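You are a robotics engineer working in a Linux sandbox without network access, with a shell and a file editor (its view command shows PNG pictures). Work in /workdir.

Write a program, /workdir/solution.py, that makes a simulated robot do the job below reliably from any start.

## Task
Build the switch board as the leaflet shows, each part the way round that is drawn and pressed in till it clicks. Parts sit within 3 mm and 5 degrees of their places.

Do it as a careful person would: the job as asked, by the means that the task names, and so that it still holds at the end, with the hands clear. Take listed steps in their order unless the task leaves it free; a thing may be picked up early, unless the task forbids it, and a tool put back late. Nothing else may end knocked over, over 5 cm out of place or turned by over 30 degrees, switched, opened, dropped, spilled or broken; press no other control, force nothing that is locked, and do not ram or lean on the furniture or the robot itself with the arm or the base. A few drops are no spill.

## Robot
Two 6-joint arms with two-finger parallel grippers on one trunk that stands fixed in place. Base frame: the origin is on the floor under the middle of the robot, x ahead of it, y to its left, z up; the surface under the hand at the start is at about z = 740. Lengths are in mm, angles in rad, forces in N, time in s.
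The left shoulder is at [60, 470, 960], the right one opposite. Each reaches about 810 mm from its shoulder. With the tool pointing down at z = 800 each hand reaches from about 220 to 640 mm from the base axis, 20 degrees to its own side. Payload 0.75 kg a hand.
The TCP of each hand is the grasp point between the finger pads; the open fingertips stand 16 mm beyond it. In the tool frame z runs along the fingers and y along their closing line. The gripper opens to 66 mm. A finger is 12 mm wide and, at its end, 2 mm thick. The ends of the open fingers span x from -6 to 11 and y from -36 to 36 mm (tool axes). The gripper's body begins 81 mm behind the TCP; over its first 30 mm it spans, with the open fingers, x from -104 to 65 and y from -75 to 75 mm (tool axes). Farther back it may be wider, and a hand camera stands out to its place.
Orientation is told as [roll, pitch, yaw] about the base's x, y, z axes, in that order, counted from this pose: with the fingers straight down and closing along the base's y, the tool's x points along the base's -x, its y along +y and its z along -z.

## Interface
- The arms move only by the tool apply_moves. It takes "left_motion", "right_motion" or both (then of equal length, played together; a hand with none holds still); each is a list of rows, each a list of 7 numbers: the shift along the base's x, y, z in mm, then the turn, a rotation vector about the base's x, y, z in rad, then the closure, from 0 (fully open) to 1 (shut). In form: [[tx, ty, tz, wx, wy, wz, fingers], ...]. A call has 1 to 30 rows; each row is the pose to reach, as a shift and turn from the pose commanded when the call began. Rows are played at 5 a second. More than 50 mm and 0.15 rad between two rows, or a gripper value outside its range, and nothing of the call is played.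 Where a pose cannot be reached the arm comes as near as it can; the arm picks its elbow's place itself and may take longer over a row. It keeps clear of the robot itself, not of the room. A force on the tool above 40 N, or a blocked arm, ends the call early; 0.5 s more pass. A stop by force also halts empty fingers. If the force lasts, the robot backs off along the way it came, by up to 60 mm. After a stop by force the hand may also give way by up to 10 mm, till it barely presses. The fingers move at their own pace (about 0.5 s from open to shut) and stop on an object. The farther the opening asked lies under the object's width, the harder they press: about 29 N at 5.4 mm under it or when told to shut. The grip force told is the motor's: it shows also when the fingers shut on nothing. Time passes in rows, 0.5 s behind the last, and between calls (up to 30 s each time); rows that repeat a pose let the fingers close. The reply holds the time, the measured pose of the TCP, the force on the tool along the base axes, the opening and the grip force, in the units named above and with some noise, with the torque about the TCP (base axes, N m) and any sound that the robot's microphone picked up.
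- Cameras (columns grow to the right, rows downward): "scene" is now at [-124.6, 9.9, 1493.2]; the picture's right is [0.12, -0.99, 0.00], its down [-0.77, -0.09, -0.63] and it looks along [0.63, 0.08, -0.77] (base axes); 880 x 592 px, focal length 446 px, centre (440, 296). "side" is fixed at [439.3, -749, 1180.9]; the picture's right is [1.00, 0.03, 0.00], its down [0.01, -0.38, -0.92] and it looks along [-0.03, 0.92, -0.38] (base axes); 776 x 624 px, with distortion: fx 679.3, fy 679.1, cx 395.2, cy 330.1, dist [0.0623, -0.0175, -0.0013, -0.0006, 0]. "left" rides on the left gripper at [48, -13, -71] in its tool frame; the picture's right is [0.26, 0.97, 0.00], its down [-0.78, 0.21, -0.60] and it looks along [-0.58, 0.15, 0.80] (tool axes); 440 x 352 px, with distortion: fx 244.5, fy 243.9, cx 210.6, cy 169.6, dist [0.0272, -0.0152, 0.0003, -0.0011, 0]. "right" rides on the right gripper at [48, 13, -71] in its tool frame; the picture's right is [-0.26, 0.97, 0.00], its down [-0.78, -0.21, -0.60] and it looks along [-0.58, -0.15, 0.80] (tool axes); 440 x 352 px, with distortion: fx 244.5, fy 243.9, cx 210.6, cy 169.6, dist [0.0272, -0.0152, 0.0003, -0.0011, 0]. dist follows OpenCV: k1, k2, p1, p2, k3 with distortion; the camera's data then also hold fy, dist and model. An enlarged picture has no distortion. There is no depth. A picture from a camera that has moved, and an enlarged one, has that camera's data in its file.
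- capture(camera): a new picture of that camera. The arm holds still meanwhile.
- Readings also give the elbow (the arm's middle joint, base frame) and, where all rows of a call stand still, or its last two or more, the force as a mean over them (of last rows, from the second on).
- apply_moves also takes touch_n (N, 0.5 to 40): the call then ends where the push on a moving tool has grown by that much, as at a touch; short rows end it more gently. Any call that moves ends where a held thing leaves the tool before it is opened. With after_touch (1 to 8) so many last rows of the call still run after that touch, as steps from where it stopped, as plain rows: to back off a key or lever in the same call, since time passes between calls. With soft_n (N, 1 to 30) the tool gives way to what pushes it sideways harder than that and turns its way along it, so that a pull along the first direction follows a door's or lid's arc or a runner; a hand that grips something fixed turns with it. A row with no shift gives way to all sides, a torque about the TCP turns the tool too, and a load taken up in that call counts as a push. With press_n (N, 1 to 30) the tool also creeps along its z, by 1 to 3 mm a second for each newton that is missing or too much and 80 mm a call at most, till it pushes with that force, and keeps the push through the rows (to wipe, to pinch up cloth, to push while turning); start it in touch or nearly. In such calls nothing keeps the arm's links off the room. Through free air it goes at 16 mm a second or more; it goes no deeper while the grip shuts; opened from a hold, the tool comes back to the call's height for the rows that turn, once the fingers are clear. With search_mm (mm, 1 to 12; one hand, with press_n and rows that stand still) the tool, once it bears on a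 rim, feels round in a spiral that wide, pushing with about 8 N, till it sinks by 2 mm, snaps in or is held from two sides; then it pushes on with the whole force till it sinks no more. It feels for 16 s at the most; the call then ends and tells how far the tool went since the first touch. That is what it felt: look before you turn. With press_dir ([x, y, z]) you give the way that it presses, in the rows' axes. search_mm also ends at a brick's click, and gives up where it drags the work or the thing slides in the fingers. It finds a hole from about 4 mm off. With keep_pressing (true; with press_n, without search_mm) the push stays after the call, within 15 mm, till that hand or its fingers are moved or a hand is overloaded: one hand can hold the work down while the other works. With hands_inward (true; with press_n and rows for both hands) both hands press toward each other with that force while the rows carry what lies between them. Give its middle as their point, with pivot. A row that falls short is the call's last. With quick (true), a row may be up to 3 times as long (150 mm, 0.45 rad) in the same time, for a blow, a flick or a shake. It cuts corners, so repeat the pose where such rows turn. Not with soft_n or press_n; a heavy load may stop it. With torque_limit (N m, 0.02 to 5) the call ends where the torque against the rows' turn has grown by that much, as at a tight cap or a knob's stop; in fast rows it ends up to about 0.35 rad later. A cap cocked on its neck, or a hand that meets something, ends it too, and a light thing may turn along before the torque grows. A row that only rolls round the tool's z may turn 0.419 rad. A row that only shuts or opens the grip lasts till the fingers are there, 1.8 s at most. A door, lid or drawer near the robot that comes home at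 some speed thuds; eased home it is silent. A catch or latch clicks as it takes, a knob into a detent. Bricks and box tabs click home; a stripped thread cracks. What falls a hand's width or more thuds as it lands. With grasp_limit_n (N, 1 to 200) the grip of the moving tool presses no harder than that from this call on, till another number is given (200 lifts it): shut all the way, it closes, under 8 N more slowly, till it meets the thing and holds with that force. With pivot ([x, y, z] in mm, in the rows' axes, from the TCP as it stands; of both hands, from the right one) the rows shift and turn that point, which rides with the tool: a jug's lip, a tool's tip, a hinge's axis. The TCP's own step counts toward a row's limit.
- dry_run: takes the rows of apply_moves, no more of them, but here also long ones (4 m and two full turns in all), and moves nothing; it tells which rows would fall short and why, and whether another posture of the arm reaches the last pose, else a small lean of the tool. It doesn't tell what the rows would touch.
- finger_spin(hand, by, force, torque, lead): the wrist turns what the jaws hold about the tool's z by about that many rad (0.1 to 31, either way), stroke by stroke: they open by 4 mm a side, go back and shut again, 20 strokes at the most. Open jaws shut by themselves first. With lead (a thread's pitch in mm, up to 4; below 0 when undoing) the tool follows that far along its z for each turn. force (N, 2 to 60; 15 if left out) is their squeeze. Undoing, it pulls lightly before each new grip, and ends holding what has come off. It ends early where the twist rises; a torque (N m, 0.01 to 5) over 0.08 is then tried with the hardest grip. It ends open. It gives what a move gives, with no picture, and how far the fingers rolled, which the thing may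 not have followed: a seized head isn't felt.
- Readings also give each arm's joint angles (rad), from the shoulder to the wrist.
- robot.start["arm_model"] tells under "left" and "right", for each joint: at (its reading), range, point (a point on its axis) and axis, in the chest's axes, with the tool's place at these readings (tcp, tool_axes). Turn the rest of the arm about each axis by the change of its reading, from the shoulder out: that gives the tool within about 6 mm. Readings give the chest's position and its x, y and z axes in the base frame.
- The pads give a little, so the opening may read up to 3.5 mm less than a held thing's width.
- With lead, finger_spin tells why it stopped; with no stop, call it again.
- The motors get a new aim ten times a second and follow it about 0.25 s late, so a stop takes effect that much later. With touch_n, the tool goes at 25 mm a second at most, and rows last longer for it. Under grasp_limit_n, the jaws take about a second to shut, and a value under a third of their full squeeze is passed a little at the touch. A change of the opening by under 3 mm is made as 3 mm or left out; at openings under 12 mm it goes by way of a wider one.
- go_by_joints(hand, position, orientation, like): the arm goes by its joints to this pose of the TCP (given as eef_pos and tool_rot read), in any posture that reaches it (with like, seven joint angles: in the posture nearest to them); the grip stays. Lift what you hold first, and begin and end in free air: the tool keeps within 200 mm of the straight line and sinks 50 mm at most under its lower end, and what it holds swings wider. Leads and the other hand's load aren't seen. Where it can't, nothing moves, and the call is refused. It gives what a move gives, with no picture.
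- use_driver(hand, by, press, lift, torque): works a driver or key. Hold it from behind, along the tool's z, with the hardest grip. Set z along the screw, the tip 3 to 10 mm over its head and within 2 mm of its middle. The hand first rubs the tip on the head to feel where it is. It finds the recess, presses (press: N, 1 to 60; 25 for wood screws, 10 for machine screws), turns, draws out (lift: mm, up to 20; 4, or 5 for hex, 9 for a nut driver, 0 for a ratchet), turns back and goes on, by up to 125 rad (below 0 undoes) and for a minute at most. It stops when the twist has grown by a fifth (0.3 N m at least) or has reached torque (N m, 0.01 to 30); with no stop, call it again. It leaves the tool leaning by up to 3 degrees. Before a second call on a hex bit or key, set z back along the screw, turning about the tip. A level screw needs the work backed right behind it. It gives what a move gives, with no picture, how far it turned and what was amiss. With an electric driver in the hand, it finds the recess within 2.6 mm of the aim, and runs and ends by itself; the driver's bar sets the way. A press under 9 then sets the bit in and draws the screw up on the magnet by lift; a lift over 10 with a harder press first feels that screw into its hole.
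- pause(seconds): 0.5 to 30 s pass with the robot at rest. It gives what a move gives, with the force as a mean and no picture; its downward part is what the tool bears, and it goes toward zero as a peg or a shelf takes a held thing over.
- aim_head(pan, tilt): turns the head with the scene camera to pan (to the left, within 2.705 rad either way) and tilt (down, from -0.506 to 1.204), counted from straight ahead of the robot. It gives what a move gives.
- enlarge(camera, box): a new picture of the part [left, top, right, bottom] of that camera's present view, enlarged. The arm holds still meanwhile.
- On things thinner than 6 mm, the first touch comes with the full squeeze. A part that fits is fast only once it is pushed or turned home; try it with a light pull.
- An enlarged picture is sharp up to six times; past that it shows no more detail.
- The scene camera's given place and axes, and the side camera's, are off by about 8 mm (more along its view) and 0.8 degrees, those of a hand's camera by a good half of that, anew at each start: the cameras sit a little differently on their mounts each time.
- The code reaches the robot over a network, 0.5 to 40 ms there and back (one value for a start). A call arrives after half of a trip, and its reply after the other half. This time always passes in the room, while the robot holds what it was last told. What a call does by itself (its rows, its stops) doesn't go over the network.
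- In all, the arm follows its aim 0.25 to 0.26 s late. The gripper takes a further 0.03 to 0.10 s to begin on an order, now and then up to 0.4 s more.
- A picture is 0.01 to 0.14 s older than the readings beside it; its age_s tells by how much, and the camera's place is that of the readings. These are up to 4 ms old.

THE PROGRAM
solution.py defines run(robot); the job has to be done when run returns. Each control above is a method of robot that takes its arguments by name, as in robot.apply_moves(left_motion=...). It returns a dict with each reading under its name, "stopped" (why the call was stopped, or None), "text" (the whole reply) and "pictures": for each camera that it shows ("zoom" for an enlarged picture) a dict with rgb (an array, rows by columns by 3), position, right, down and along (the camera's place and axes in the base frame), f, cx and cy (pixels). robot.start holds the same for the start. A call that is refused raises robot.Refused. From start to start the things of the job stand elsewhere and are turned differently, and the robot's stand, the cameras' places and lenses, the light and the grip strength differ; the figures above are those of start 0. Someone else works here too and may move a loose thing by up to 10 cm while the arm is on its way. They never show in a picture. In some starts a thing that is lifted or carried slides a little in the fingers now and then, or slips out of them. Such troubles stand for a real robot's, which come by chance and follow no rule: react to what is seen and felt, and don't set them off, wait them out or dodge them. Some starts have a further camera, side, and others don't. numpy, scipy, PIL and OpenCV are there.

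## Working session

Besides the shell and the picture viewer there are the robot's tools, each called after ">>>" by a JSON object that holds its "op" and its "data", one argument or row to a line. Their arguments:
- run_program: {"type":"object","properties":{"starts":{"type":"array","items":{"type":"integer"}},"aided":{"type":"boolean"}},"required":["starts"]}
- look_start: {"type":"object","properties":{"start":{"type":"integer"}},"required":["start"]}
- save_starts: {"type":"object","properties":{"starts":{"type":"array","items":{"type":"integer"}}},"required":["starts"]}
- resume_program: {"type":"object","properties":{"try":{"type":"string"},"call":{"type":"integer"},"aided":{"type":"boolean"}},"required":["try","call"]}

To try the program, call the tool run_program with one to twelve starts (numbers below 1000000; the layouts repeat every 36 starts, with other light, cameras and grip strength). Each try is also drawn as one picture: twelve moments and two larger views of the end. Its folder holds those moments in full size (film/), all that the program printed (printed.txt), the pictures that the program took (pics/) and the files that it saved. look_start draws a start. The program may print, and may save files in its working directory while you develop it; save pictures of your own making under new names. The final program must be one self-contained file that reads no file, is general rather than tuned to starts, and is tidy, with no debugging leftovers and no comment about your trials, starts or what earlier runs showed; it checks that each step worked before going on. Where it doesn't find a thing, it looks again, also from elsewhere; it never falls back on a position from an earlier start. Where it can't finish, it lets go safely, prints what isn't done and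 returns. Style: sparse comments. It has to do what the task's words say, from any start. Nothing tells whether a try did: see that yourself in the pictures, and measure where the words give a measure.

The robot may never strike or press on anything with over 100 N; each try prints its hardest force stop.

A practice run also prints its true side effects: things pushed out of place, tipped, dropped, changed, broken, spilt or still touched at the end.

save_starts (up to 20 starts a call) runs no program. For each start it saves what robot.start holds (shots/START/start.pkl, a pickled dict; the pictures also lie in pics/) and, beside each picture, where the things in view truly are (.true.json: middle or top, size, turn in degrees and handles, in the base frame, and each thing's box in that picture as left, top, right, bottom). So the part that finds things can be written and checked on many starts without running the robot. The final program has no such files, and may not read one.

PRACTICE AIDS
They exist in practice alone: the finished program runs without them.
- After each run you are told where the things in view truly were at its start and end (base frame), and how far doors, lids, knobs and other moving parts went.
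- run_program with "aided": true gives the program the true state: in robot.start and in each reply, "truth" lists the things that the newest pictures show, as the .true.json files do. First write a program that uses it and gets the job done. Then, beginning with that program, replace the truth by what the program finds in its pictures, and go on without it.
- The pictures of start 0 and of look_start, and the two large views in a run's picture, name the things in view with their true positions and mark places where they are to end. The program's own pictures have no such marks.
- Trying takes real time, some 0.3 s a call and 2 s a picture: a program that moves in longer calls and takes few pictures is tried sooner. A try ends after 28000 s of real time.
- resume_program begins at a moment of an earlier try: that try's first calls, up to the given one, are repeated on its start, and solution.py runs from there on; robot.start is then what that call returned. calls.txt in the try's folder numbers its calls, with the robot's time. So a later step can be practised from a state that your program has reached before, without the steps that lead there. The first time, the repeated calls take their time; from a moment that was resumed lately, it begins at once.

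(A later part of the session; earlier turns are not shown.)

```bash
cd /workdir && sed -n 860,1290p tmp/final.py
```

```text
        """Finds the true mount of the hand camera from the outline of the open fingers."""
        view = self.look()
        view.hidden[:] = 0
        whole, ends = ([finger(side, length, self.opening) for side in (-1, 1)] for length in (70, 36))
        tool, shape = flat(0, 0, 1000) @ DOWN, Shape(*whole).tracing(*ends)
        view.T = tool @ self.told_mount
        fit = max((search(view, [(shape, np.eye(4))], pose(depth * view.T[:3, 2]) @ tool, np.repeat([8, 0.006], 3), 55)
                   for depth in (-16, -8, 0, 8, 16)), key=lambda f: f.score)
        if fit.score > self.mount_score:
            self.mount, self.mount_score = inv(fit.T) @ view.T, fit.score

    def locate(self, things, movable, hidden):
        """Takes a picture, and learns from the known things in it where the hand truly is.

        A large correction is taken only from a good fit, and not from the movable things."""
        view = self.look()
        mask(view, fingers(self.tool, self.opening) + hidden)
        H, pivot = self.sensitivity(), pose(self.tool[:3, 3])
        for doubt, marks, others, least, points in ((self.doubt, things + movable, [], 0.3, 40),
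                                                    (self.doubt + 0.1 * FIRST_DOUBT, things, movable, 0.47, 120)):
            spread = H @ doubt @ H.T + np.diag(np.repeat([1.5, 0.007], 3) ** 2)
            sigma = 1.5 * np.sqrt(np.diag(spread))
            reach = np.clip(2.5 * norm(sigma[:3]), 10, 80)
            fit = search(view, placed(inv(pivot), marks), pivot, sigma, reach, others, 2 + int(reach / 10))
            seen = pivot @ inv(fit.T) @ self.tool
            miss = gap(seen, self.tool)
            likely = miss @ np.linalg.solve(spread + 4 * fit.cov, miss) < 30 or fit.score * (fit.count > 600) > 0.6
            if fit.score > least and fit.score * fit.count > points and likely:
                self.doubt = doubt
                self.learn(seen, 4 * fit.cov)
                break
        view.T = self.tool @ self.mount
        mask(view, fingers(self.tool, self.opening), 2)
        return view


# ---------------------------------------------------------------- the bench seen from the head

FAR_LEFT, EXTENT = np.array([900.0, 840.0]), np.array([720.0, 1680.0])
FINE, COARSE = 0.6, 4
GLOSSY = [PAINTS.index(paint) for paint in ('red', 'brass', 'grey', 'steel')]


def fine(coarse_pixels):
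    return (coarse_pixels + 0.5) * COARSE - 0.5


def grow(image, radius):
    disc_kernel = cv2.getStructuringElement(cv2.MORPH_ELLIPSE, (2 * radius + 1,) * 2)
    return cv2.dilate(np.uint8(image) if image.dtype == bool else image, disc_kernel)


def tone(rgb):
    """Log brightness and two colour axes."""
    level = rgb.mean(-1) + 25
    return np.stack([np.log(level), (rgb[..., 0] - rgb[..., 2]) / level / 1.41,
                     (2 * rgb[..., 1] - rgb[..., 0] - rgb[..., 2]) / level / 2.45], -1)


def likeness(seen, expected, shade=0.3, tint=0.045):
    spread = tint + 0.3 * np.maximum(norm(expected[..., 1:]) - 0.12, 0)
    miss = seen - expected
    return np.exp(-0.5 * ((miss[..., 0] / shade) ** 2 + (norm(miss[..., 1:]) / spread) ** 2) ** 2 / 4)


def stitch(tiles):
    """Joins pictures from one place into that of a camera that looks straight down."""
    eye = np.array(tiles[0]['position'])
    size = (EXTENT[::-1] / FINE).round().astype(int)
    cy, cx = (FAR_LEFT - eye[:2]) / FINE
    picture = dict(f=(eye[2] - BENCH_Z) / FINE, cx=cx, cy=cy, right=-Y, down=-X, along=-Z, position=eye)
    total = np.zeros((4, size[1], size[0]), np.float32)
    for tile in map(View, tiles):
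        corners = np.array([(0, 0), (1, 0), (1, 1), (0, 1)]) * tile.size
        rays = tile.rays(corners)
        there = np.array([cx, cy]) - 0.5 + picture['f'] * rays[:, 1::-1] / rays[:, 2:]
        warp = cv2.getPerspectiveTransform(np.float32(corners), np.float32(there))
        weight = np.outer(*(np.clip(np.minimum(np.arange(n), np.arange(n)[::-1]), 0, 30) for n in tile.size[::-1]))
        for layer, values in zip(total, [*cv2.split(tile.rgb), 1]):
            layer += cv2.warpPerspective(np.float32(values * weight), warp, size)
    total[:3] /= np.maximum(total[3], 1e-3)
    return dict(picture, rgb=np.dstack([np.uint8(layer + 0.5) for layer in total[:3]]))


class Overview(View):
    """The whole bench in one picture."""

    def __init__(self, tiles, correction):
        super().__init__(stitch(tiles), blur=0.3)
        self.T = correction @ self.told
        small = cv2.resize(self.rgb, None, fx=1 / COARSE, fy=1 / COARSE, interpolation=cv2.INTER_AREA)
        seen = tone(small)
        middle = small[len(small) // 3:, small.shape[1] // 4:-small.shape[1] // 4].reshape(-1, 3)
        middle = middle[middle.any(1)]
        green = tone(middle)[:, 2]
        usual = local = np.median(middle[green >= np.percentile(green, 70)], axis=0)
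        for shade in (0.5, 0.3, 0.3, 0.25):
            weight = likeness(seen, tone(np.minimum(local, 255)), shade) ** 2
            level = small[..., 0] / usual[0] * weight
            level, weight = (cv2.GaussianBlur(image, (0, 0), 20) + 0.002 for image in (level, weight))
            local = usual * (level / weight)[..., None]
        self.bare = likeness(seen, tone(np.minimum(local, 255)), 0.6) > 0.4
        wide = cv2.morphologyEx(np.uint8(self.bare), cv2.MORPH_OPEN, np.ones((9, 9)))
        if not wide.any():
            raise Setback('the bench is not in sight')
        self.bench = cv2.fillConvexPoly(wide, cv2.convexHull(cv2.findNonZero(wide)), 1) > 0
        for _ in range(3):
            weight = (self.bench * likeness(seen, tone(np.minimum(local, 255)), 0.25) ** 2)[..., None]
            blurred = cv2.GaussianBlur(np.dstack([small * weight, weight]), (0, 0), 16)
            local = (blurred[..., :3] + 0.002 * usual) / (blurred[..., 3:] + 0.002)
        self.bare = self.bench & (likeness(seen, tone(local), 0.6) > 0.4)
        self.light = local / COLOURS[0]
        self.like = np.array([self.resembles(seen, k, COLOURS[k] * self.light, (0.65, 1)) for k in range(len(PAINTS))])
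        self.small = small

    @staticmethod
    def resembles(seen, paint, lit, shades=(1,)):
        """Likeness to a paint, which may be in shade or in glare."""
        glare = np.where(np.isin(paint, GLOSSY), 0.8, 0.15)[..., None]
        variants = [lit * shade for shade in shades] + [lit + share * glare * (245 - lit) for share in (0.5, 1)]
        trust = [1] * len(shades) + [0.8, 0.6]
        tones = (tone(np.float32(np.minimum(variant, 250))) for variant in variants)
        return np.max([weight * likeness(seen, expected, tint=0.06) for weight, expected in zip(trust, tones)], 0)

    def ground(self, pixels, z):
        rays = self.rays(np.atleast_2d(pixels))
        return self.T[:3, 3] + rays * ((z - self.T[2, 3]) / rays[:, 2:])

    def standing(self, shape, stance, pixel):
        """A stance shifted over the bench so that its middle shows at a pixel."""
        middle = apply(stance, shape.middle)
        return pose(self.ground(pixel, middle[2])[0] - middle) @ stance

    def covered(self, things, margin):
        """The coarse pixels that these things cover."""
        cover = np.zeros(self.bare.shape, np.uint8)
        for shape, T in things:
            for solid in shape.solids:
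                outline = cv2.convexHull(np.int32(16 * ((self.project(apply(T, solid)) + 0.5) / COARSE - 0.5)))
                cv2.fillConvexPoly(cover, outline, 1, shift=4)
        return grow(cover, margin) > 0

    def unexplained(self, things):
        """The coarse pixels that do not show these things."""
        v, u = np.nonzero(self.covered(things, 1))
        paint = cast(things, self.T[:3, 3], self.rays(fine(np.c_[u, v])))[1]
        explained = np.float32(self.covered([(s, T) for s, T in things if s.radius < 60 and T[2, 3] < BATTEN_Z], 1))
        in_shadow = (paint == PAINTS.index('wood')) & (self.small[v, u].mean(1) < 60)
        explained[v, u] += (paint == 0) | (self.like[paint, v, u] > 0.2) | in_shadow
        return cv2.blur(np.minimum(explained, 1), (5, 5)) < 0.6

    def guesses(self, shape, stances, where, count):
        """The poses, among the stances shifted over the marked pixels, whose colours match best."""
        step = max(1, int(shape.radius / 40))
        spots = np.argwhere(where[::step, ::step])[:, ::-1] * step
        cells = (spots // (40 + 40 * step)) @ (1, 100)
        line = np.arange(-1.3 * shape.radius, 1.3 * shape.radius, max(2.4, shape.radius / 14)) / (FINE * COARSE)
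        offsets = np.stack(np.meshgrid(line, line), -1).reshape(-1, 2).round().astype(int)
        best, choice = np.zeros(len(spots)), np.zeros(len(spots), int)
        for cell in np.unique(cells):
            members = np.flatnonzero(cells == cell)
            centre = spots[members].mean(0)
            rays = self.rays(fine(centre + offsets))
            index = np.clip(offsets[:, None] + spots[members], 0, self.size // COARSE - 1) @ (1, where.shape[1])
            scores = []
            for stance in stances:
                T = self.standing(shape, stance, fine(centre))
                paint = cast([(shape, T)], self.T[:3, 3], rays)[1]
                used = grow((paint > 0).reshape(len(line), -1), 1).ravel() > 0
                share = np.float32(np.unique(paint[used])[:, None] == paint[used])
                area = share.sum(1)
                match = share @ self.like.take(paint[used, None] * where.size + index[used]) / area[:, None]
                scores.append(np.exp(np.average(np.log(match + 0.1), 0, area / np.sqrt(area + 30))))
            best[members], choice[members] = np.max(scores, 0), np.argmax(scores, 0)
        while count and len(best) and best.max() > 0.25:
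            k, count = best.argmax(), count - 1
            yield self.standing(shape, stances[choice[k]], fine(spots[k]))
            best[norm(spots - spots[k]) * FINE * COARSE < 0.6 * shape.radius] = 0

    def colour_match(self, shape, T, others):
        """How well each paint of a thing shows where it should, from 0 to 1."""
        corners = self.project(apply(T, shape.corners))
        step = max(2, int(shape.radius / 30))
        u, v = np.meshgrid(*(np.arange(int(a), int(b), step) for a, b in zip(corners.min(0), corners.max(0))))
        pixels = np.c_[u.ravel(), v.ravel()]
        pixels = pixels[self.shows(pixels)]
        _, paint, normal, owner = cast([(shape, T)] + others, self.T[:3, 3], self.rays(pixels))
        (u, v), paint, normal = pixels[owner == 0].T, paint[owner == 0], normal[owner == 0]
        lit = shaded(paint, normal) * self.light[v // COARSE, u // COARSE]
        weight = np.bincount(paint)[paint] ** -0.7
        return weight @ self.resembles(tone(self.rgb[v, u]), paint, lit) / (weight.sum() + 1e-9)

    def examine(self, kind, T, sigma, others, start=None):
        """The part as it best fits near a pose, with the quality of that fit."""
        thing = Thing(kind, T)
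        reaches, spacing = ((20, 12, 6, 3, 2), 8) if thing.large else ((8, 4, 2), 3)
        fit = Fit([self], [(thing.shape, np.eye(4))], T, sigma, others, start, reaches, spacing)
        thing.T = fit.T
        thing.quality = fit.score * self.colour_match(thing.shape, fit.T, others) * min(1, fit.count / 50)
        if kind in TELLTALES and thing.quality > 0.1:
            thing.quality *= 0.87 + 0.2 * telltale_score(self, kind, fit.T, others)
        if not thing.large and tilt_of(fit.T) < 0.12 and abs(fit.T[2, 3] - BENCH_Z) < 6:
            top = self.project(apply(fit.T, thing.shape.high[2] * Z))
            thing.T = flat(*self.ground(top, BENCH_Z + thing.shape.high[2])[0, :2], BENCH_Z, yaw_of(fit.T))
        return thing

    def identify(self, kinds, T, sigma, others):
        """Examines a rough pose of the first kind, then the look-alikes of what is found there."""
        thing = self.examine(kinds[0], T, sigma, others)
        if thing.quality < 0.4 and not thing.large:
            pivot = pose(apply(T, thing.shape.middle))
            starts = [pivot @ flat(0, 0, 0, a) @ inv(pivot) @ T for a in (-0.6, -0.3, 0.3, 0.6)]
            thing = best_of([thing] + [self.examine(kinds[0], T, sigma, others, start) for start in starts])
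            thing = self.examine(kinds[0], T, sigma, others, thing.T)
        if thing.quality < 0.14:
            return [thing]
        return [self.examine(kind, T @ turn, sigma, others, thing.T @ turn)
                for kind in kinds for turn in look_alikes(kind)]

    def detect(self, kinds, stances, sigma, where, others, settle):
        """Finds as many parts of each kind as the list names."""
        streams = {kind: self.guesses(SHAPES[kind], stances[kind], where, 30) for kind in dict.fromkeys(kinds)}
        sites, chosen = [], []

        def site_at(point, quality):
            return next((s for s in sites if best_of(s).quality > quality and best_of(s).distance(point) < 4), None)

        for patience, (kind, stream) in itertools.product(range(5), streams.items()):
            lacking = kinds.count(kind) - sum(t.kind == kind and t.quality > 0.3 - 0.03 * patience for t in chosen)
            family = [kind] + [other for other in streams if other != kind and akin(kind, other)]
            fresh = (T for T in stream if not site_at(apply(T, SHAPES[kind].middle), 0.42))
            for T in itertools.islice(fresh, lacking and lacking + 2):
                found = self.identify(family, settle(SHAPES[kind], T), sigma, others)
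                if best_of(found).quality > 0.14:
                    site = site_at(best_of(found).middle, 0)
                    site.extend(found) if site else sites.append(found)
            options = [[best_of([t for t in site if t.kind == k] + [Thing(k, None)]) for site in sites] for k in kinds]
            pairs = linear_sum_assignment([[t.quality ** 2 for t in row] for row in options], maximize=True)
            chosen = [options[i][k] for i, k in zip(*pairs) if options[i][k].quality > 0.14]
        return chosen


class StrayEdges:
    """The edges on and in the box that the known things do not account for, by direction and at half size."""

    def __init__(self, view, things):
        corners = view.project(apply(things[0][1], things[0][0].corners))
        self.view, self.origin = view, corners.min(0) - 60
        grid = np.dstack(np.meshgrid(*(np.arange(a, b, 2) for a, b in zip(self.origin, corners.max(0) + 60))))
        u, v = (view.sample(grid + step) - view.sample(grid - step) for step in ((1.5, 0), (0, 1.5)))
        slope = cv2.GaussianBlur(np.dstack([(u * u - v * v).sum(2), (2 * u * v).sum(2)]), (0, 0), 0.7)
        strength = norm(slope) / (norm(slope) + (8 + 0.1 * view.sample(grid).mean(2)) ** 2)
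        known = np.zeros((12, *strength.shape), np.uint8)
        known[self.cells(Outline(view, things, spacing=2), self.origin, strength.shape)] = 1
        self.layers = np.zeros(known.shape, np.float32)
        for k, angle in enumerate(np.arange(12) * np.pi / 6):
            along = (0.5 + 0.5 * unit(slope) @ (np.cos(angle), np.sin(angle))) ** 10
            stray = strength * along * (1 - 0.75 * grow(known[[k - 1, k, k - 11]].max(0), 2))
            self.layers[k] = cv2.GaussianBlur(grow(np.float32(stray), 1), (0, 0), 0.8)

    @staticmethod
    def cells(outline, origin, size):
        u, v = np.clip((outline.pixels - origin) / 2 + 0.5, 0, np.subtract(size[::-1], 1)).astype(int).T
        return (np.arctan2(*outline.across.T[::-1]) * 12 / np.pi).round().astype(int) % 12, v, u

    def support(self, thing, others):
        """The share of a thing's outline that runs along stray edges."""
        outline = Outline(self.view, solids_of([thing]), others, 3)
        return self.layers[self.cells(outline, self.origin, self.layers.shape[1:])].sum() / (len(outline.pixels) + 20)

    def guesses(self, shape, stances, centre, count):
        """The poses, among the stances (12 turns for each side up) shifted over the box, whose edges match best."""
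        (height, width), half, scores = self.layers.shape[1:], 28, []
        for T in stances:
            outline = Outline(self.view, [(shape, pose(centre - apply(T, shape.middle)) @ T)], spacing=5)
            cells = self.cells(outline, self.view.project(centre) - 2 * half, (2 * half,) * 2)
            score = np.zeros((height - 2 * half, width - 2 * half), np.float32)
            for k, v, u in zip(*cells):
                score += self.layers[k, v:v + score.shape[0], u:u + score.shape[1]]
            scores.append(score / (len(outline.pixels) + 10))
        scores = np.array(scores)
        for _ in range(count if scores.max() > 0.2 else 0):
            k, v, u = np.unravel_index(scores.argmax(), scores.shape)
            yield self.view.standing(shape, stances[k], self.origin + 2 * np.add((u, v), half))
            near = scores[:, max(v - 5, 0):v + 6, max(u - 5, 0):u + 6]
            near *= 0.9
            near[k // 12 * 12:][:12] = 0


def best_of(things):
    return max(things, key=lambda thing: thing.quality)


# ---------------------------------------------------------------- what lies where

CELL, MAP_CORNER = 2.0, np.array([-100.0, -900.0])
MAP = MAP_CORNER + CELL * np.moveaxis(np.mgrid[:550, :900], 0, -1)
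SIDES_UP = [pose(turn=np.pi / 2 * axis) for axis in (0 * X, X, -X, Y, -Y, 2 * X)]


def cell_of(points):
    index = ((points[..., :2] - np.float32(MAP_CORNER)) / CELL + 0.5).astype(np.int32)
    return np.clip(index[..., 0], 0, len(MAP) - 1) * MAP.shape[1] + np.clip(index[..., 1], 0, MAP.shape[1] - 1)


def stances(shape, sides_up, count, span=2 * np.pi, floor=BENCH_Z):
    """Poses in which a shape stands on the floor, with its middle over the origin."""
    standing = [pose(np.r_[-apply(side, shape.middle)[:2], floor - apply(side, shape.corners)[:, 2].min()]) @ side
                for side in sides_up]
    if 0 <= shape.low[2] < 1:
        standing[0][2, 3] = floor
    return [flat(0, 0, 0, k * span / count) @ T for T in standing for k in range(count)]


def heights(solids):
    """Map of the tops of convex solids."""
    layer = np.full(MAP.shape[:2], BENCH_Z, np.float32)
    for points in sorted(solids, key=lambda p: p[:, 2].max()):
        outline = cv2.convexHull(np.int32(16 * (points[:, 1::-1] - MAP_CORNER[::-1]) / CELL))
        cv2.fillConvexPoly(layer, outline, float(points[:, 2].max()), shift=4)
    return layer


def room_in(free):
    return CELL * cv2.distanceTransform(np.uint8(free), cv2.DIST_L2, 5)


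class Terrain:
    """The heights of everything on the bench but one thing."""

    def __init__(self, world, but=None):
        solids = [apply(T, solid) for shape, T in solids_of(world.things, [but]) for solid in shape.solids]
        self.bench, self.inland, self.known = world.bench, world.inland, heights(solids)
        self.height = np.maximum(world.clutter, self.known)
        self.widened = {margin: grow(self.height, int(margin / CELL)) for margin in (0, 4, 12)}

    def clearance(self, points, margin):
        """Least height of each set of points over whatever lies within the margin of them."""
        return (points[..., 2] - self.widened[margin].take(cell_of(points))).min(-1)

    def free_places(self, thing, sides_up):
        """Poses in which a thing could be set down for a new grip."""
        floor = BATTEN_Z if thing.large else BENCH_Z
        room = room_in(self.bench & (self.known == BENCH_Z) & (self.height <= floor))
        size = thing.shape.high - thing.shape.low
        merit = np.minimum(room, thing.shape.radius + 35) + 0.5 * self.inland - 0.05 * norm(MAP - (350, 0))
        merit[(room < size[:2].min() / 2 + 5) | (MAP[..., 0] > (680 if thing.large else 560))] = -np.inf
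        x, y = np.meshgrid(*np.linspace(thing.shape.low, thing.shape.high, 15).T[:2])
        footprint = np.r_[np.c_[x.ravel(), y.ravel(), 0 * x.ravel()], thing.shape.corners]
        places = []
        for _ in range(20):
            if merit.max() > -np.inf:
                spot = MAP.reshape(-1, 2)[merit.argmax()]
                merit[norm(MAP - spot) < (30 if thing.large else 60)] = -np.inf
                places += [flat(*spot, 0) @ T for T in stances(thing.shape, sides_up, 16, floor=floor)]
        return [T for T in places if room.take(cell_of(apply(T, footprint))).min() > (4 if thing.large else 10)]


class World:
    """The box, the parts and the clutter, in axes that are levelled on the box."""

    def __init__(self):
        self.things, self.fitted = [], []
        self.correction, self.scenery, self.former, self.mirages = np.eye(4), 0, [], []

    @property
    def loose(self):
        return [thing for thing in self.things if thing not in self.fitted]

    def spare(self, kind):
        return [thing for thing in self.loose if thing.kind == kind]

    def missing(self):
        kinds = ['box'] + [step.kind for step in STEPS]
        for thing in self.things:
            kinds.remove(thing.kind)
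        return sorted(kinds, key=lambda kind: -SHAPES[kind].radius)

    def on_board(self, thing):
        return (abs(apply(inv(self.things[0].T), thing.middle)[:2]) < (88, 107)).all()

    def is_mirage(self, thing):
        return sum(norm(thing.middle - mirage.middle) < 8 for mirage in self.mirages) > 1

    def is_known(self, view, thing):
        """Whether a known part of much the same look shows at the same spot."""
        return any(norm(view.project(thing.middle) - view.project(known.middle)) < 20
                   for known in self.things if akin(thing.kind, known.kind))

    def forget(self, thing):
        """Drops a thing that a closer look did not show."""
        self.things.remove(thing)
        self.mirages.append(thing)

    def survey(self, tiles):
        """Brings the places of the loose parts and the clutter up to date from the head's pictures."""
        view = Overview(tiles, self.correction)
        first = not self.things
        if first:
            self.find_box(view)
        for thing in self.loose:
            seen = view.examine(thing.kind, thing.T, (3, 3, 1, 0.02, 0.02, 0.1), solids_of(self.things, [thing]))
            if seen.quality > max(0.18, 0.7 * thing.quality):
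                thing.T, thing.handled = seen.T, False
            else:
                self.things.remove(thing)
        if not first:
            self.find_in_board(view)
            self.find_on_board(view)
        changed = cv2.blur(np.float32(norm(view.small - self.scenery) > 25), (5, 5)) > 0.4
        changed |= view.covered(solids_of(thing for thing in self.former if thing.kind in self.missing()), 2)
        self.find_parts(view, SIDES_UP[:1] if first else SIDES_UP, changed)
        self.map_clutter(view)
        if not self.missing():
            self.scenery, self.former = view.small, [copy.copy(thing) for thing in self.things]
        return view

    def search(self, tiles, correction, in_the_way):
        """Looks for the missing parts in the pictures of a hand's camera."""
        view = Overview(tiles, correction)
        self.find_in_board(view)
        self.find_on_board(view)
        self.find_parts(view, SIDES_UP, ~view.covered(in_the_way, 3), 0.3)

    def find_large(self, view, kind, floor, sigma):
        others = solids_of(self.things)
        where = cv2.blur(np.float32(view.bench & ~view.bare), (40, 40)) > 0.4
        turns = stances(SHAPES[kind], SIDES_UP[:1], 24, (2 if kind == 'box' else 1) * np.pi, floor)
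        found = [Thing(kind, None)]
        for T in view.guesses(SHAPES[kind], turns, where, 4):
            for start in (T, self.resting(view, SHAPES[kind], T, 80))[:2 if others else 1]:
```

```bash
cd /workdir && sed -n 1290,1690p tmp/final.py
```

```text
            for start in (T, self.resting(view, SHAPES[kind], T, 80))[:2 if others else 1]:
                if best_of(found).quality < 0.45:
                    found += view.identify([kind], view.examine(kind, start, sigma, others).T, sigma, others)
        return [thing for thing in [best_of(found)] if thing.quality > (0.13 if kind == 'box' else 0.3)]

    def find_box(self, view):
        sigma = (10, 10, 10, 0.02, 0.02, 0.2)
        found = self.find_large(view, 'box', BENCH_Z, sigma)
        if not found:
            raise Setback('the box is not in sight')
        box = found[0]
        for _ in range(3):
            level = flat(*box.T[:2, 3], BENCH_Z, yaw_of(box.T))
            self.correction = level @ inv(box.T) @ self.correction
            view.T = self.correction @ view.told
            box = view.examine('box', level, sigma, [])
        box.T = level
        self.things, self.fitted = [box], [box]

    def resting(self, view, shape, T, share):
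        """Slides a pose on the bench along the line of sight onto whatever large thing is in the way."""
        eye, middle = view.T[:3, 3], apply(T, shape.middle)
        rays = unit(apply(T, shape.corners) - eye)
        depth, _, normal, owner = cast(solids_of(t for t in self.things if t.large or t in self.fitted), eye, rays)
        level = np.where((owner >= 0) & (normal[:, 2] > 0.8), eye[2] + depth * rays[:, 2], BENCH_Z)
        rise = np.percentile(level, share) - BENCH_Z
        return pose(rise * (eye - middle) / (eye - middle)[2]) @ T

    def find_in_board(self, view):
        """Looks for the missing parts in and on their own places."""
        for step in STEPS:
            seat, others = self.things[0].T @ step.place, solids_of(self.things)
            taken = any(thing.kind == step.kind and norm((thing.T - seat)[:2, 3]) < 15 for thing in self.things)
            if step.kind in self.missing() and not taken:
                seen = best_of([view.examine(step.kind, raised(seat, height), (3, 3, 2, 0.05, 0.05, 0.05), others)
                                for height in (2, step.entry / 2, step.entry)])
                if seen.quality > 0.3:
                    self.things.append(seen)

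    def find_on_board(self, view):
        """Looks for the missing small parts anywhere on and in the box."""
        for kind in dict.fromkeys(kind for kind in self.missing() if SHAPES[kind].radius < 60):
            shape, others, found = SHAPES[kind], solids_of(self.things), []
            edges = StrayEdges(view, others)
            for T in edges.guesses(shape, stances(shape, SIDES_UP, 12, np.pi), self.things[0].T[:3, 3] + 65 * Z, 10):
                found += view.identify([kind], self.resting(view, shape, T, 80), (4, 4, 4, 0.2, 0.2, 0.2), others)
            support = {thing: edges.support(thing, others) for thing in found
                       if thing.quality > 0.2 and self.on_board(thing) and not self.is_mirage(thing)}
            found = [thing for thing in support if support[thing] > 0.33 and not self.is_known(view, thing)]
            self.things += sorted(found, key=lambda thing: thing.quality * support[thing] ** 2)[-1:]

    def find_parts(self, view, sides_up, where, least=0):
        for kind in self.missing():
            if SHAPES[kind].radius > 60:
                self.things += self.find_large(view, kind, BATTEN_Z, (10, 10, 15, 0.08, 0.08, 0.2))
        kinds = [kind for kind in self.missing() if SHAPES[kind].radius < 60]
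        where = where & ~view.covered(solids_of(filter(self.is_mirage, self.mirages)), 3)
        where &= (grow(view.bench, 7) > 0) & (cv2.blur(np.float32(view.bare), (5, 5)) < 0.6)
        others = solids_of(self.things)
        where &= (grow(view.bare | view.covered(others, 0), 25) > 0) & view.unexplained(others)
        upright = len(sides_up) == 1
        turns = {kind: stances(SHAPES[kind], sides_up, 12, np.pi) for kind in kinds}
        sigma = (5, 5, 1, 0.005, 0.005, 0.2) if upright else (4, 4, 4, 0.15, 0.15, 0.15)
        settle = (lambda shape, T: T) if upright else (lambda shape, T: self.resting(view, shape, T, 50))
        found = view.detect(kinds, turns, sigma, where, others, settle)
        for thing in found:
            enough = max(least, 0.25 * self.on_board(thing)) * (0.6 if 'link' in thing.kind else 1)
            if thing.quality > enough and not self.is_known(view, thing):
                self.things.append(thing)

    def map_clutter(self, view):
        """Estimates the heights of all that is not part of the job from its width."""
        pixels = (view.project(np.dstack([MAP, np.full(MAP.shape[:2], BENCH_Z + 5)])) + 0.5) / COARSE - 0.5

        def on_map(marks):
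            return cv2.remap(np.uint8(marks), np.float32(pixels), None, cv2.INTER_NEAREST)

        strange = on_map(view.bench & ~view.bare & ~view.covered(solids_of(self.things), 2))
        strange = cv2.morphologyEx(strange, cv2.MORPH_OPEN, np.ones((4, 4)))
        self.inland = np.minimum(room_in(on_map(view.bench)), 150)
        self.bench = self.inland > 15
        height = np.maximum(2.2 * grow(room_in(strange), 8), 22)
        wooden = cv2.blur(np.float32(on_map(view.like[PAINTS.index('pine')] > 0.3)), (11, 11)) > 0.1
        tops = np.where(wooden & (height < 36), BATTEN_Z, BENCH_Z + height)
        self.clutter = np.where(strange & self.bench, tops, BENCH_Z)
        for thing in self.loose:
            if thing.large:
                corners = apply(thing.T, thing.shape.corners)
                under = grow(heights([corners]), 4) > BENCH_Z
                self.clutter[under] = np.clip(corners[:, 2].min(), BENCH_Z + 1, BATTEN_Z)
        self.clutter[MAP[..., 0] < 160] = 835
        for side in SIDES:
            self.clutter[norm(MAP - shoulder(side)[:2]) < 110] = 1000


# ---------------------------------------------------------------- choosing grips

HOVER, EASE = 35.0, 11.0
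REGRIP_COST = 1.0
SWING = 0.09
TILTS = np.radians([-55, -48, -44, -40, -30, -15, 0, 15, 30, 40, 48, 55, 62])
Handle = collections.namedtuple('Handle', 'x y heading width z room cost skew', defaults=[None])


def handles(kind):
    """Pairs of faces or corners to hold. Room is the free length along faces, skew the corners' offset on the pads."""
    across = np.pi / 2
    if kind == 'frame':
        return ([Handle(0, 0, across, 11.4, 2.5, 45, 0)] +
                [Handle(x, y, across, 18.1, -3.7, 8, 1) for x, y in ((74, 67.5), (74, 0), (-74, 0))] +
                [Handle(x, y, 0, 13.9, -3.7, 8, 1.2) for x in (-ROW, ROW) for y in (-95, 95)])
    if kind == 'cover':
        ends = itertools.product((-ROW, ROW), (-98.3, 98.3))
        return ([Handle(0, y, across, 43.9, -3.5, 0, 0.3) for y in (-16, 16)] +
                [Handle(77.5, y, across, 19, -3.5, 12, 0.5 + y / 200) for y in (0, 67.5)] +
                [Handle(-77.5, y, across, 19, -3.5, 0, 0.6) for y in (-15, 15)] +
                [Handle(x, y, 0, 15.3, -3.5, 0, 0.8 if min(x, y) > 0 else 1.1) for x, y in ends])
    if kind == 'knob':
        return [Handle(0, 0, 0, 29.5, 3.5, 0, 0, 0)]
    length, width = (SHAPES[kind].high - SHAPES[kind].low)[:2]
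    z = 8.5 if 'link' in kind else 10.5 if kind == 'fuse carrier' else 21
    found = [Handle(0, 0, 0, width, z, max(length / 2 - 9, 0), 0.1 * (width > length + 5)),
             Handle(0, 0, across, length, z, max(width / 2 - 9, 0),
                    0.1 * (length > width + 5) + 0.5 * (kind == 'fuse base'))]
    diagonal = np.hypot(length, width)
    for side, (askew, cost) in itertools.product((-1, 1), ((0, 4), (0.14, 11)) if 'link' in kind else [(0, 4)]):
        heading = side * (np.arctan2(length, width) + askew * np.sign(width - length))
        found.append(Handle(0, 0, heading, diagonal * np.cos(askew), z - 5 * askew, 0, cost, diagonal / 2 * askew))
    return found


class Grip:
    """A pose of the tool in a part's axes."""

    def __init__(self, tool, tilt, width, cost, by_corners, swing, leeway=10):
        self.tool = tool @ pose(TIP, swing * X) @ pose(-TIP)
        self.tilt, self.width, self.cost, self.square = tilt, width, cost + 15 * abs(swing), not (by_corners or swing)
        self.opening, self.squeeze = min(width + leeway, 66), 9 if by_corners else 200
        self.fingers = finger_points(self.opening)

    def fits(self, shape, opening):
        return all(shape.distance(apply(self.tool, points)).min() > room
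                   for points, room in ((finger_points(opening), 1), (HAND_POINTS, 6)))


@functools.cache
def grips(kind):
    shape, found = SHAPES[kind], []
    for x, y, heading, width, z, room, cost, skew in handles(kind):
        by_corners = skew is not None and kind != 'knob'
        when_fallen = [] if by_corners or shape.radius > 60 else np.radians([-135, -90, 90, 135])
        for tilt, turn, slide in itertools.product([*TILTS, *when_fallen], (0, np.pi), {0, room, -room}):
            if slide * tilt <= 0 and not (by_corners and (tilt > 1 or skew > 10 * np.sin(tilt) ** 2)):
                ahead = slide if skew is None else np.sign(tilt) * (6 * np.sin(tilt) ** 2 + 0.8 * skew)
                height = z + (5 * abs(np.sin(tilt)) if abs(tilt) < 2 else 2)
                tip = apply(flat(x, y, height, heading + turn), ahead * X)
                price = cost + 0.3 * abs(slide) / max(room, 13) + 0.25 * tilt ** 2 + (abs(tilt) > 1.2)
                may_swing = skew is None and shape.radius < 60 and 0.5 < abs(tilt) < 1.2 and abs(slide) == room
                for swing in (0, SWING, -SWING) if may_swing else [0]:
                    found.append(Grip(hand(tip, heading + turn, tilt), tilt, width, price, by_corners, swing))
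    return [grip for grip in found if grip.fits(shape, grip.opening)]


def rescue_grips(thing):
    """Narrow grips from above on any pair of faces of a fallen part."""
    shape, pad = thing.shape, TIP + np.mgrid[-5:6:5, -30:30:0.25, -1:0].reshape(3, -1).T
    for side in [flat(0, 0, 0, k * np.pi / 2) for k in range(4)] + SIDES_UP[1:3]:
        room = (abs((shape.high - shape.middle) @ side[:3, :3]) - 6) * (1, 0, 1) * (thing.kind != 'knob')
        for tilt, *spot in itertools.product(np.arange(-12, 12) * np.pi / 12, *({0, r, -r} for r in room)):
            tool = pose(shape.middle) @ side @ hand(spot, 0, tilt)
            touched = pad[shape.distance(apply(tool, pad)) < 0, 1]
            if (thing.T @ tool)[2, 2] < -0.3 and len(touched) > 150:
                tool, width = tool @ pose((touched.min() + touched.max()) / 2 * Y), np.ptp(touched)
                ways = [Grip(tool, tilt, width, 3 + norm(spot) / 30, False, swing, 6) for swing in (0, SWING, -SWING)]
                yield from ways * ways[0].fits(shape, width + 3)


def blindness(shape, grip):
    """How badly the hand's camera sees a held part: a small one only from above, or a large one only edge-on."""
    eye = apply(grip.tool, CAMERA)
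    if shape.radius > 60:
        return 5 * np.exp(-(eye[2] / 30) ** 2)
    beside = np.maximum(np.abs(eye[:2]) - shape.high[:2], 0)
    return np.exp(-5 * norm(beside) / max(eye[2] - shape.high[2], 1))


def sameness(tools, tried):
    """How much each tool pose is like those that were tried."""
    misses = np.array(tools)[:, None] - np.reshape(tried, (-1, 4, 4))
    return np.exp(-np.square(misses)[..., :3, :3].sum((2, 3)) / 0.3).sum(1)


def strain(arm, tools):
    """How awkward each tool pose is for an arm; infinite where it, or the way down to it, is out of reach."""
    q, spare = arm.solve(np.array([tools, raised(tools, HOVER)]))
    spare = spare.min(0)
    margin = np.minimum(q - Q_LOW, Q_HIGH - q)[..., 3:].min((0, -1))
    margin = np.minimum(margin, np.minimum(q[..., 4] - 0.25, 2.8 - q[..., 2]).min(0))
    cost = 4 * np.exp(-np.maximum(spare, 0) / 9) + np.exp(-np.maximum(margin, 0) / 0.12) + 0.06 * q[0, ..., 3] ** 2
    return np.where((spare > 2) & (margin > 0.05) & (np.abs(q[0] - q[1]).max(-1) < 0.5), cost, np.inf)


def crowding(terrain, fingers, body):
    """How near the fingers and the hand come to other things; infinite where they would touch."""
    free = (terrain.clearance(fingers, 0) > 0.5) & (terrain.clearance(body, 4) > 5)
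    near = np.clip(-terrain.clearance(fingers, 4) / 4, 0, 1) + np.clip(1 - terrain.clearance(body, 12) / 14, 0, 1.5)
    return np.where(free, 0.7 * near, np.inf)


def hold_costs(arms, terrain, poses, options, lean=0, ease=0):
    """Cost of holding a part at each pose with each arm and grip. To reach it, the hand may lean up to an angle."""
    poses, columns = np.array(poses), []
    for arm in arms:
        tools = poses[:, None] @ np.array([grip.tool for grip in options])
        spare, share = arm.solve(tools)[1], np.zeros(tools.shape[:2])
        for i, k in np.argwhere((spare > -160 * lean) & (spare < ease)):
            tools[i, k], angle = arm.lean(tools[i, k], poses[i, :3, 3], ease)
            share[i, k] = angle / lean
        costs = strain(arm, tools) + np.where(share <= 1, 3 * share + 9 * share ** 2, np.inf)
        for grip, column, held in zip(options, costs.T, tools.swapaxes(0, 1)):
            rows = np.isfinite(column)
            column[rows] += crowding(terrain, apply_each(held[rows], grip.fingers), apply_each(held[rows], HAND_POINTS))
            columns.append(column + grip.cost / 2)
    return np.transpose(columns)


class Transfer:
    """The next carry on the cheapest way of a thing to its seat: there at once, or to a place for a new grip."""

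    def __init__(self, arms, terrain, thing, seat, step, regrip=True):
        options, turns = grips(thing.kind), symmetries(thing.kind)
        starts, goals = ([T @ turn for turn in turns] for T in (thing.T, seat))
        lean, ease, final = 0.23 * (not thing.large), EASE * (not thing.large), len(goals)
        if regrip and not (thing.upright or thing.large):
            rescues = list(rescue_grips(thing))
            costs = hold_costs(arms, terrain, [thing.T], rescues).reshape(len(arms), -1).min(0)
            costs += sameness([grip.tool for grip in rescues], step.failed_grips)
            options = options + [rescues[k] for k in costs.argsort()[:16]]
        taking = hold_costs(arms, terrain, starts, options, 0 if thing.upright else 0.65 * lean)
        levels = (0.7 * step.release, 0), (step.release, 0.8), (step.entry - 3, 2)
        leaving = np.min([hold_costs(arms, terrain, raised(goals, height), options, lean, ease) + price
                          for height, price in levels], 0)
        failed = [turn @ tool for turn in turns for tool in step.failed_grips]
        stale = np.tile(sameness([grip.tool for grip in options], failed), len(arms))
        blind = np.tile([blindness(thing.shape, grip) for grip in options], len(arms))
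        steep = np.tile([grip.tilt > 0.9 and thing.shape.radius > 25 for grip in options], len(arms))
        taking += stale / 2
        leaving += stale + (0.4 + 0.8 * len(step.failed_grips)) * blind + 0.6 * steep
        if regrip and (taking.min(0) + leaving.min(0)).min() > leaving.min() + REGRIP_COST + 0.4:
            places = terrain.free_places(thing, SIDES_UP[:1 if tilt_of(thing.T) < 0.6 else 6])
            if places:
                batches, onward = np.array_split(places, len(places) // 400 + 1), leaving.min(0)
                holding = np.vstack([hold_costs(arms, terrain, batch, options) for batch in batches])
                holding += (150 - terrain.inland.take(cell_of(np.array(places)[:, None, :3, 3]))) / 400
                for _ in range(3):
                    staging = holding + (holding + stale / 2 + onward).min(1, keepdims=True) + REGRIP_COST
                    onward = np.minimum(onward, staging.min(0))
                goals, leaving = goals + places, np.vstack([leaving, staging])
        total = taking.min(0) + leaving.min(0)
        best = total.argmin()
        self.thing, self.cost, self.terrain = thing, total[best], terrain
        self.arm, self.grip = arms[best // len(options)], options[best % len(options)]
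        self.start, self.goal = starts[taking[:, best].argmin()], goals[leaving[:, best].argmin()]
        self.final, self.in_reach = leaving[:, best].argmin() < final, np.isfinite(taking).any()

    def refuge(self):
        """A place to set the thing down when it cannot go to its goal."""
        places = self.terrain.free_places(self.thing, SIDES_UP[:1 if tilt_of(self.start) < 0.6 else 6])
        places = [T for T in places if norm((T - self.goal)[:2, 3]) > 50]
        costs = hold_costs([self.arm], self.terrain, places, [self.grip]) if places else np.inf
        return self.start if self.thing.upright or np.isinf(np.min(costs)) else places[costs.argmin()]


def pressing_poses(kind):
    """Tool poses in a part's axes that push on it evenly, each with its opening."""
    tops = {'frame': 11.7, 'cover': 0, 'regulator': 28.4, 'switch': 29.4, 'bell push': 31.5}
    top = tops.get(kind, SHAPES[kind].high[2])
    for heading, tilt in itertools.product(np.arange(24) * np.pi / 12, TILTS):
        along_x, along_y = abs(np.sin(heading)) + 1e-6, abs(np.cos(heading)) + 1e-6
        spread = {'regulator': 11, 'fuse base': min(17.5 / along_x, 8 / along_y), 'cover': 14.5 / along_x}.get(kind, 0)
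        if spread < 30:
            tip = apply(flat(0, 0, top + 5 * abs(np.sin(tilt)), heading), 5 * np.cos(tilt) * np.sign(tilt) * X)
            on_thin_walls = kind == 'fuse base' and spread * along_x < 16
            yield hand(tip, heading, tilt), max(2 * spread - 1.4, 0), tilt ** 2 + 0.1 * tilt + 0.8 * on_thin_walls


def plan_press(arms, terrain, step, seat):
    """The arm, the tool pose in the part's axes and the opening that suit best to press a part home."""
    tools, openings, costs = map(np.array, zip(*pressing_poses(step.kind)))
    placed_tools = raised(seat, 2) @ tools
    tips = np.array([apply(raised(T, 1), finger_points(opening)) for T, opening in zip(placed_tools, openings)])
    costs += crowding(terrain, tips, apply_each(placed_tools, HAND_POINTS))
    costs += 1.5 * sameness(tools, step.presses)
    totals = np.array([costs + strain(arm, placed_tools) + 3 * np.exp(-np.maximum(spare, 0) / 15)
                       + 0.1 * np.abs(q - arm.q).max(1) + 0.6 * arm.parked
                       for arm in arms for q, spare in [arm.solve(placed_tools)]])
    if np.isinf(totals.min()):
        raise Setback(f'no hand can press the {step.kind}')
    which, best = divmod(totals.argmin(), len(tools))
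    return arms[which], tools[best], openings[best]


def route(arm, terrain, goal, points):
    """Joint targets that lift the hand, take it across at the lowest safe level and lower it to the goal."""
    for level in range(790, 1090, 20):
        start, end = (raised(T, max(0, level - apply(T, TIP)[2])) for T in (arm.tool, goal))
        rise, over = arm.line(arm.q, start), arm.solve(end)[0]
        across = np.linspace(rise[-1], over, int(np.abs((over - rise[-1]) * (2, 2, 1.5, 1, 1, 1)).max() / 0.13) + 2)
        tips = np.array([apply(arm.tool_at(q), TIP) for q in across])
        dip = np.maximum(np.linspace(*tips[[0, -1], 2], len(tips)) - tips[:, 2], 0)
        across[:, 1] -= dip / norm(tips[:, :2] - shoulder(arm.side)[:2])
        room = terrain.clearance(np.array([apply(arm.tool_at(q), points) for q in across]), 12)
        if room.min() > 20:
            corners = [[q, q] if apply(T, TIP)[2] < level - 5 else [] for q, T in ((rise[-1], arm.tool), (over, goal))]
            return rise + corners[0] + list(across[1:]) + corners[1] + arm.line(over, goal, 22)
    raise Setback('there is no free way for the hand')


# ---------------------------------------------------------------- the job
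# Doubts about a pose: spread along and about its axes, and how many mm to search.

ON_BENCH = ((4, 4, 0.8, 0.01, 0.01, 0.12), 8)
ON_BATTENS = ((3, 3, 3, 0.02, 0.02, 0.03), 9)
IN_PLACE = ((0.5, 0.5, 1.5, 0.012, 0.012, 0.006), 3)
ANYHOW = ((2.5, 2.5, 4, 0.08, 0.08, 0.06), 11)
FALLEN = ((6, 6, 2, 0.03, 0.03, 0.15), 11)
HELD_FAST = ((0.4, 0.25, 0.3, 0.003, 0.0025, 0.003), 2.5)
SLID = ((0.5, 0.25, 1.2, 0.005, 0.02, 0.005), 6)
ASKEW = ((0.6, 0.25, 0.6, 0.025, 0.01, 0.008), 6)
TWISTED = ((1.5, 0.5, 1.5, 0.06, 0.03, 0.06), 8)
SLID_FAR = ((4, 0.3, 4, 0.015, 0.12, 0.015), 12)
SEARCH_PATTERN = [(0, 0), (0, 0), (-1.4, 0), (1.4, 0), (-2.6, 0), (2.6, 0), (0, 1.3), (0, -1.3)]
LOOKOUTS = [(380, 420), (300, 200), (460, 180), (580, 220), (560, 420)]
MOST_TRIES, MOST_SECONDS = 24, 7000
MISHAPS = (Setback, ValueError, IndexError, cv2.error)


class Job:
    def __init__(self, robot):
        self.robot, self.world = Listener(robot), World()
        self.arms = [Arm(self.robot, side) for side in SIDES]
        self.steps = [copy.copy(step) for step in STEPS]
        self.carry, self.upset = None, True

    def seat(self, step):
        return self.world.things[0].T @ step.place

    def others(self, thing=None):
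        return solids_of(self.world.things, [thing])

    # ------------------------------------------------------------ getting about

    def travel(self, arm, goal, opening=None):
        points = [finger_points(arm.opening), finger_points(opening or 0), HAND_POINTS]
        thing = self.carry and self.carry.thing
        if thing:
            points.append(apply(self.carry.held, lattice(thing.shape.low - 3 * Z, thing.shape.high)))
        arm.parked = False
        arm.follow(route(arm, Terrain(self.world, thing), goal, np.vstack(points)), opening)

    def park(self, but=None):
        for arm in self.arms:
            if arm is not but and not arm.parked:
                aside = hand((280, -600 * SIDES[arm.side], 1030), 0, 0)
                self.travel(arm, aside) if self.world.things else arm.follow([arm.solve(aside)[0]])
                arm.parked = True

    def in_sight(self, tool, shape, T):
        """Whether the walls of the box leave a part at some pose in sight of a hand's camera."""
        waist = lattice(*(corner * (1, 1, 0) + shape.middle for corner in (shape.low, shape.high)))
        eye, points = apply(tool, CAMERA), apply(T, waist)
        return (cast(solids_of(self.world.things[:1]), eye, unit(points - eye))[0] > norm(points - eye) - 8).all()

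    def vantage(self, tool, shape, T, least):
        """The least height over a tool pose from which a part at some pose is in sight."""
        clear = (height for height in np.arange(least, 70, 4) if self.in_sight(raised(tool, height), shape, T))
        return next(clear, least)

    def approach(self, arm, tool, height, opening, thing):
        """Brings the open hand over a pose, and takes a picture of the thing that it is to handle."""
        self.park(arm)
        self.travel(arm, raised(tool, self.vantage(tool, thing.shape, thing.T, height)), opening)
        return self.locate(arm)

    def locate(self, arm):
        """Lets a hand take its bearings from the things whose places are known, and returns its picture."""
        carried = [self.carry.thing] if self.carry else []
        large = [thing for thing in self.world.loose if thing.large and thing not in carried]
        unsure = [thing for thing in large if thing.handled or not thing.upright]
        hidden = solids_of(unsure) + [(thing.shape, arm.tool @ self.carry.held) for thing in carried]
        return arm.locate(solids_of(self.world.things, large + carried), solids_of(large, unsure), hidden)

    def calibrate(self, arm):
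        inward, y = SIDES[arm.side], self.world.things[0].T[1, 3] / 2
        spots = (((380, y - 180 * inward, 900), 0, 0), ((420, y - 30 * inward, 880), inward, 0.4),
                 ((480, y - 150 * inward, 880), -2.4 * inward, -0.5))
        arm.unlearn()
        for spot in spots:
            self.park(arm)
            self.travel(arm, hand(*spot), 66)
            if arm.mount_score < 0.45:
```

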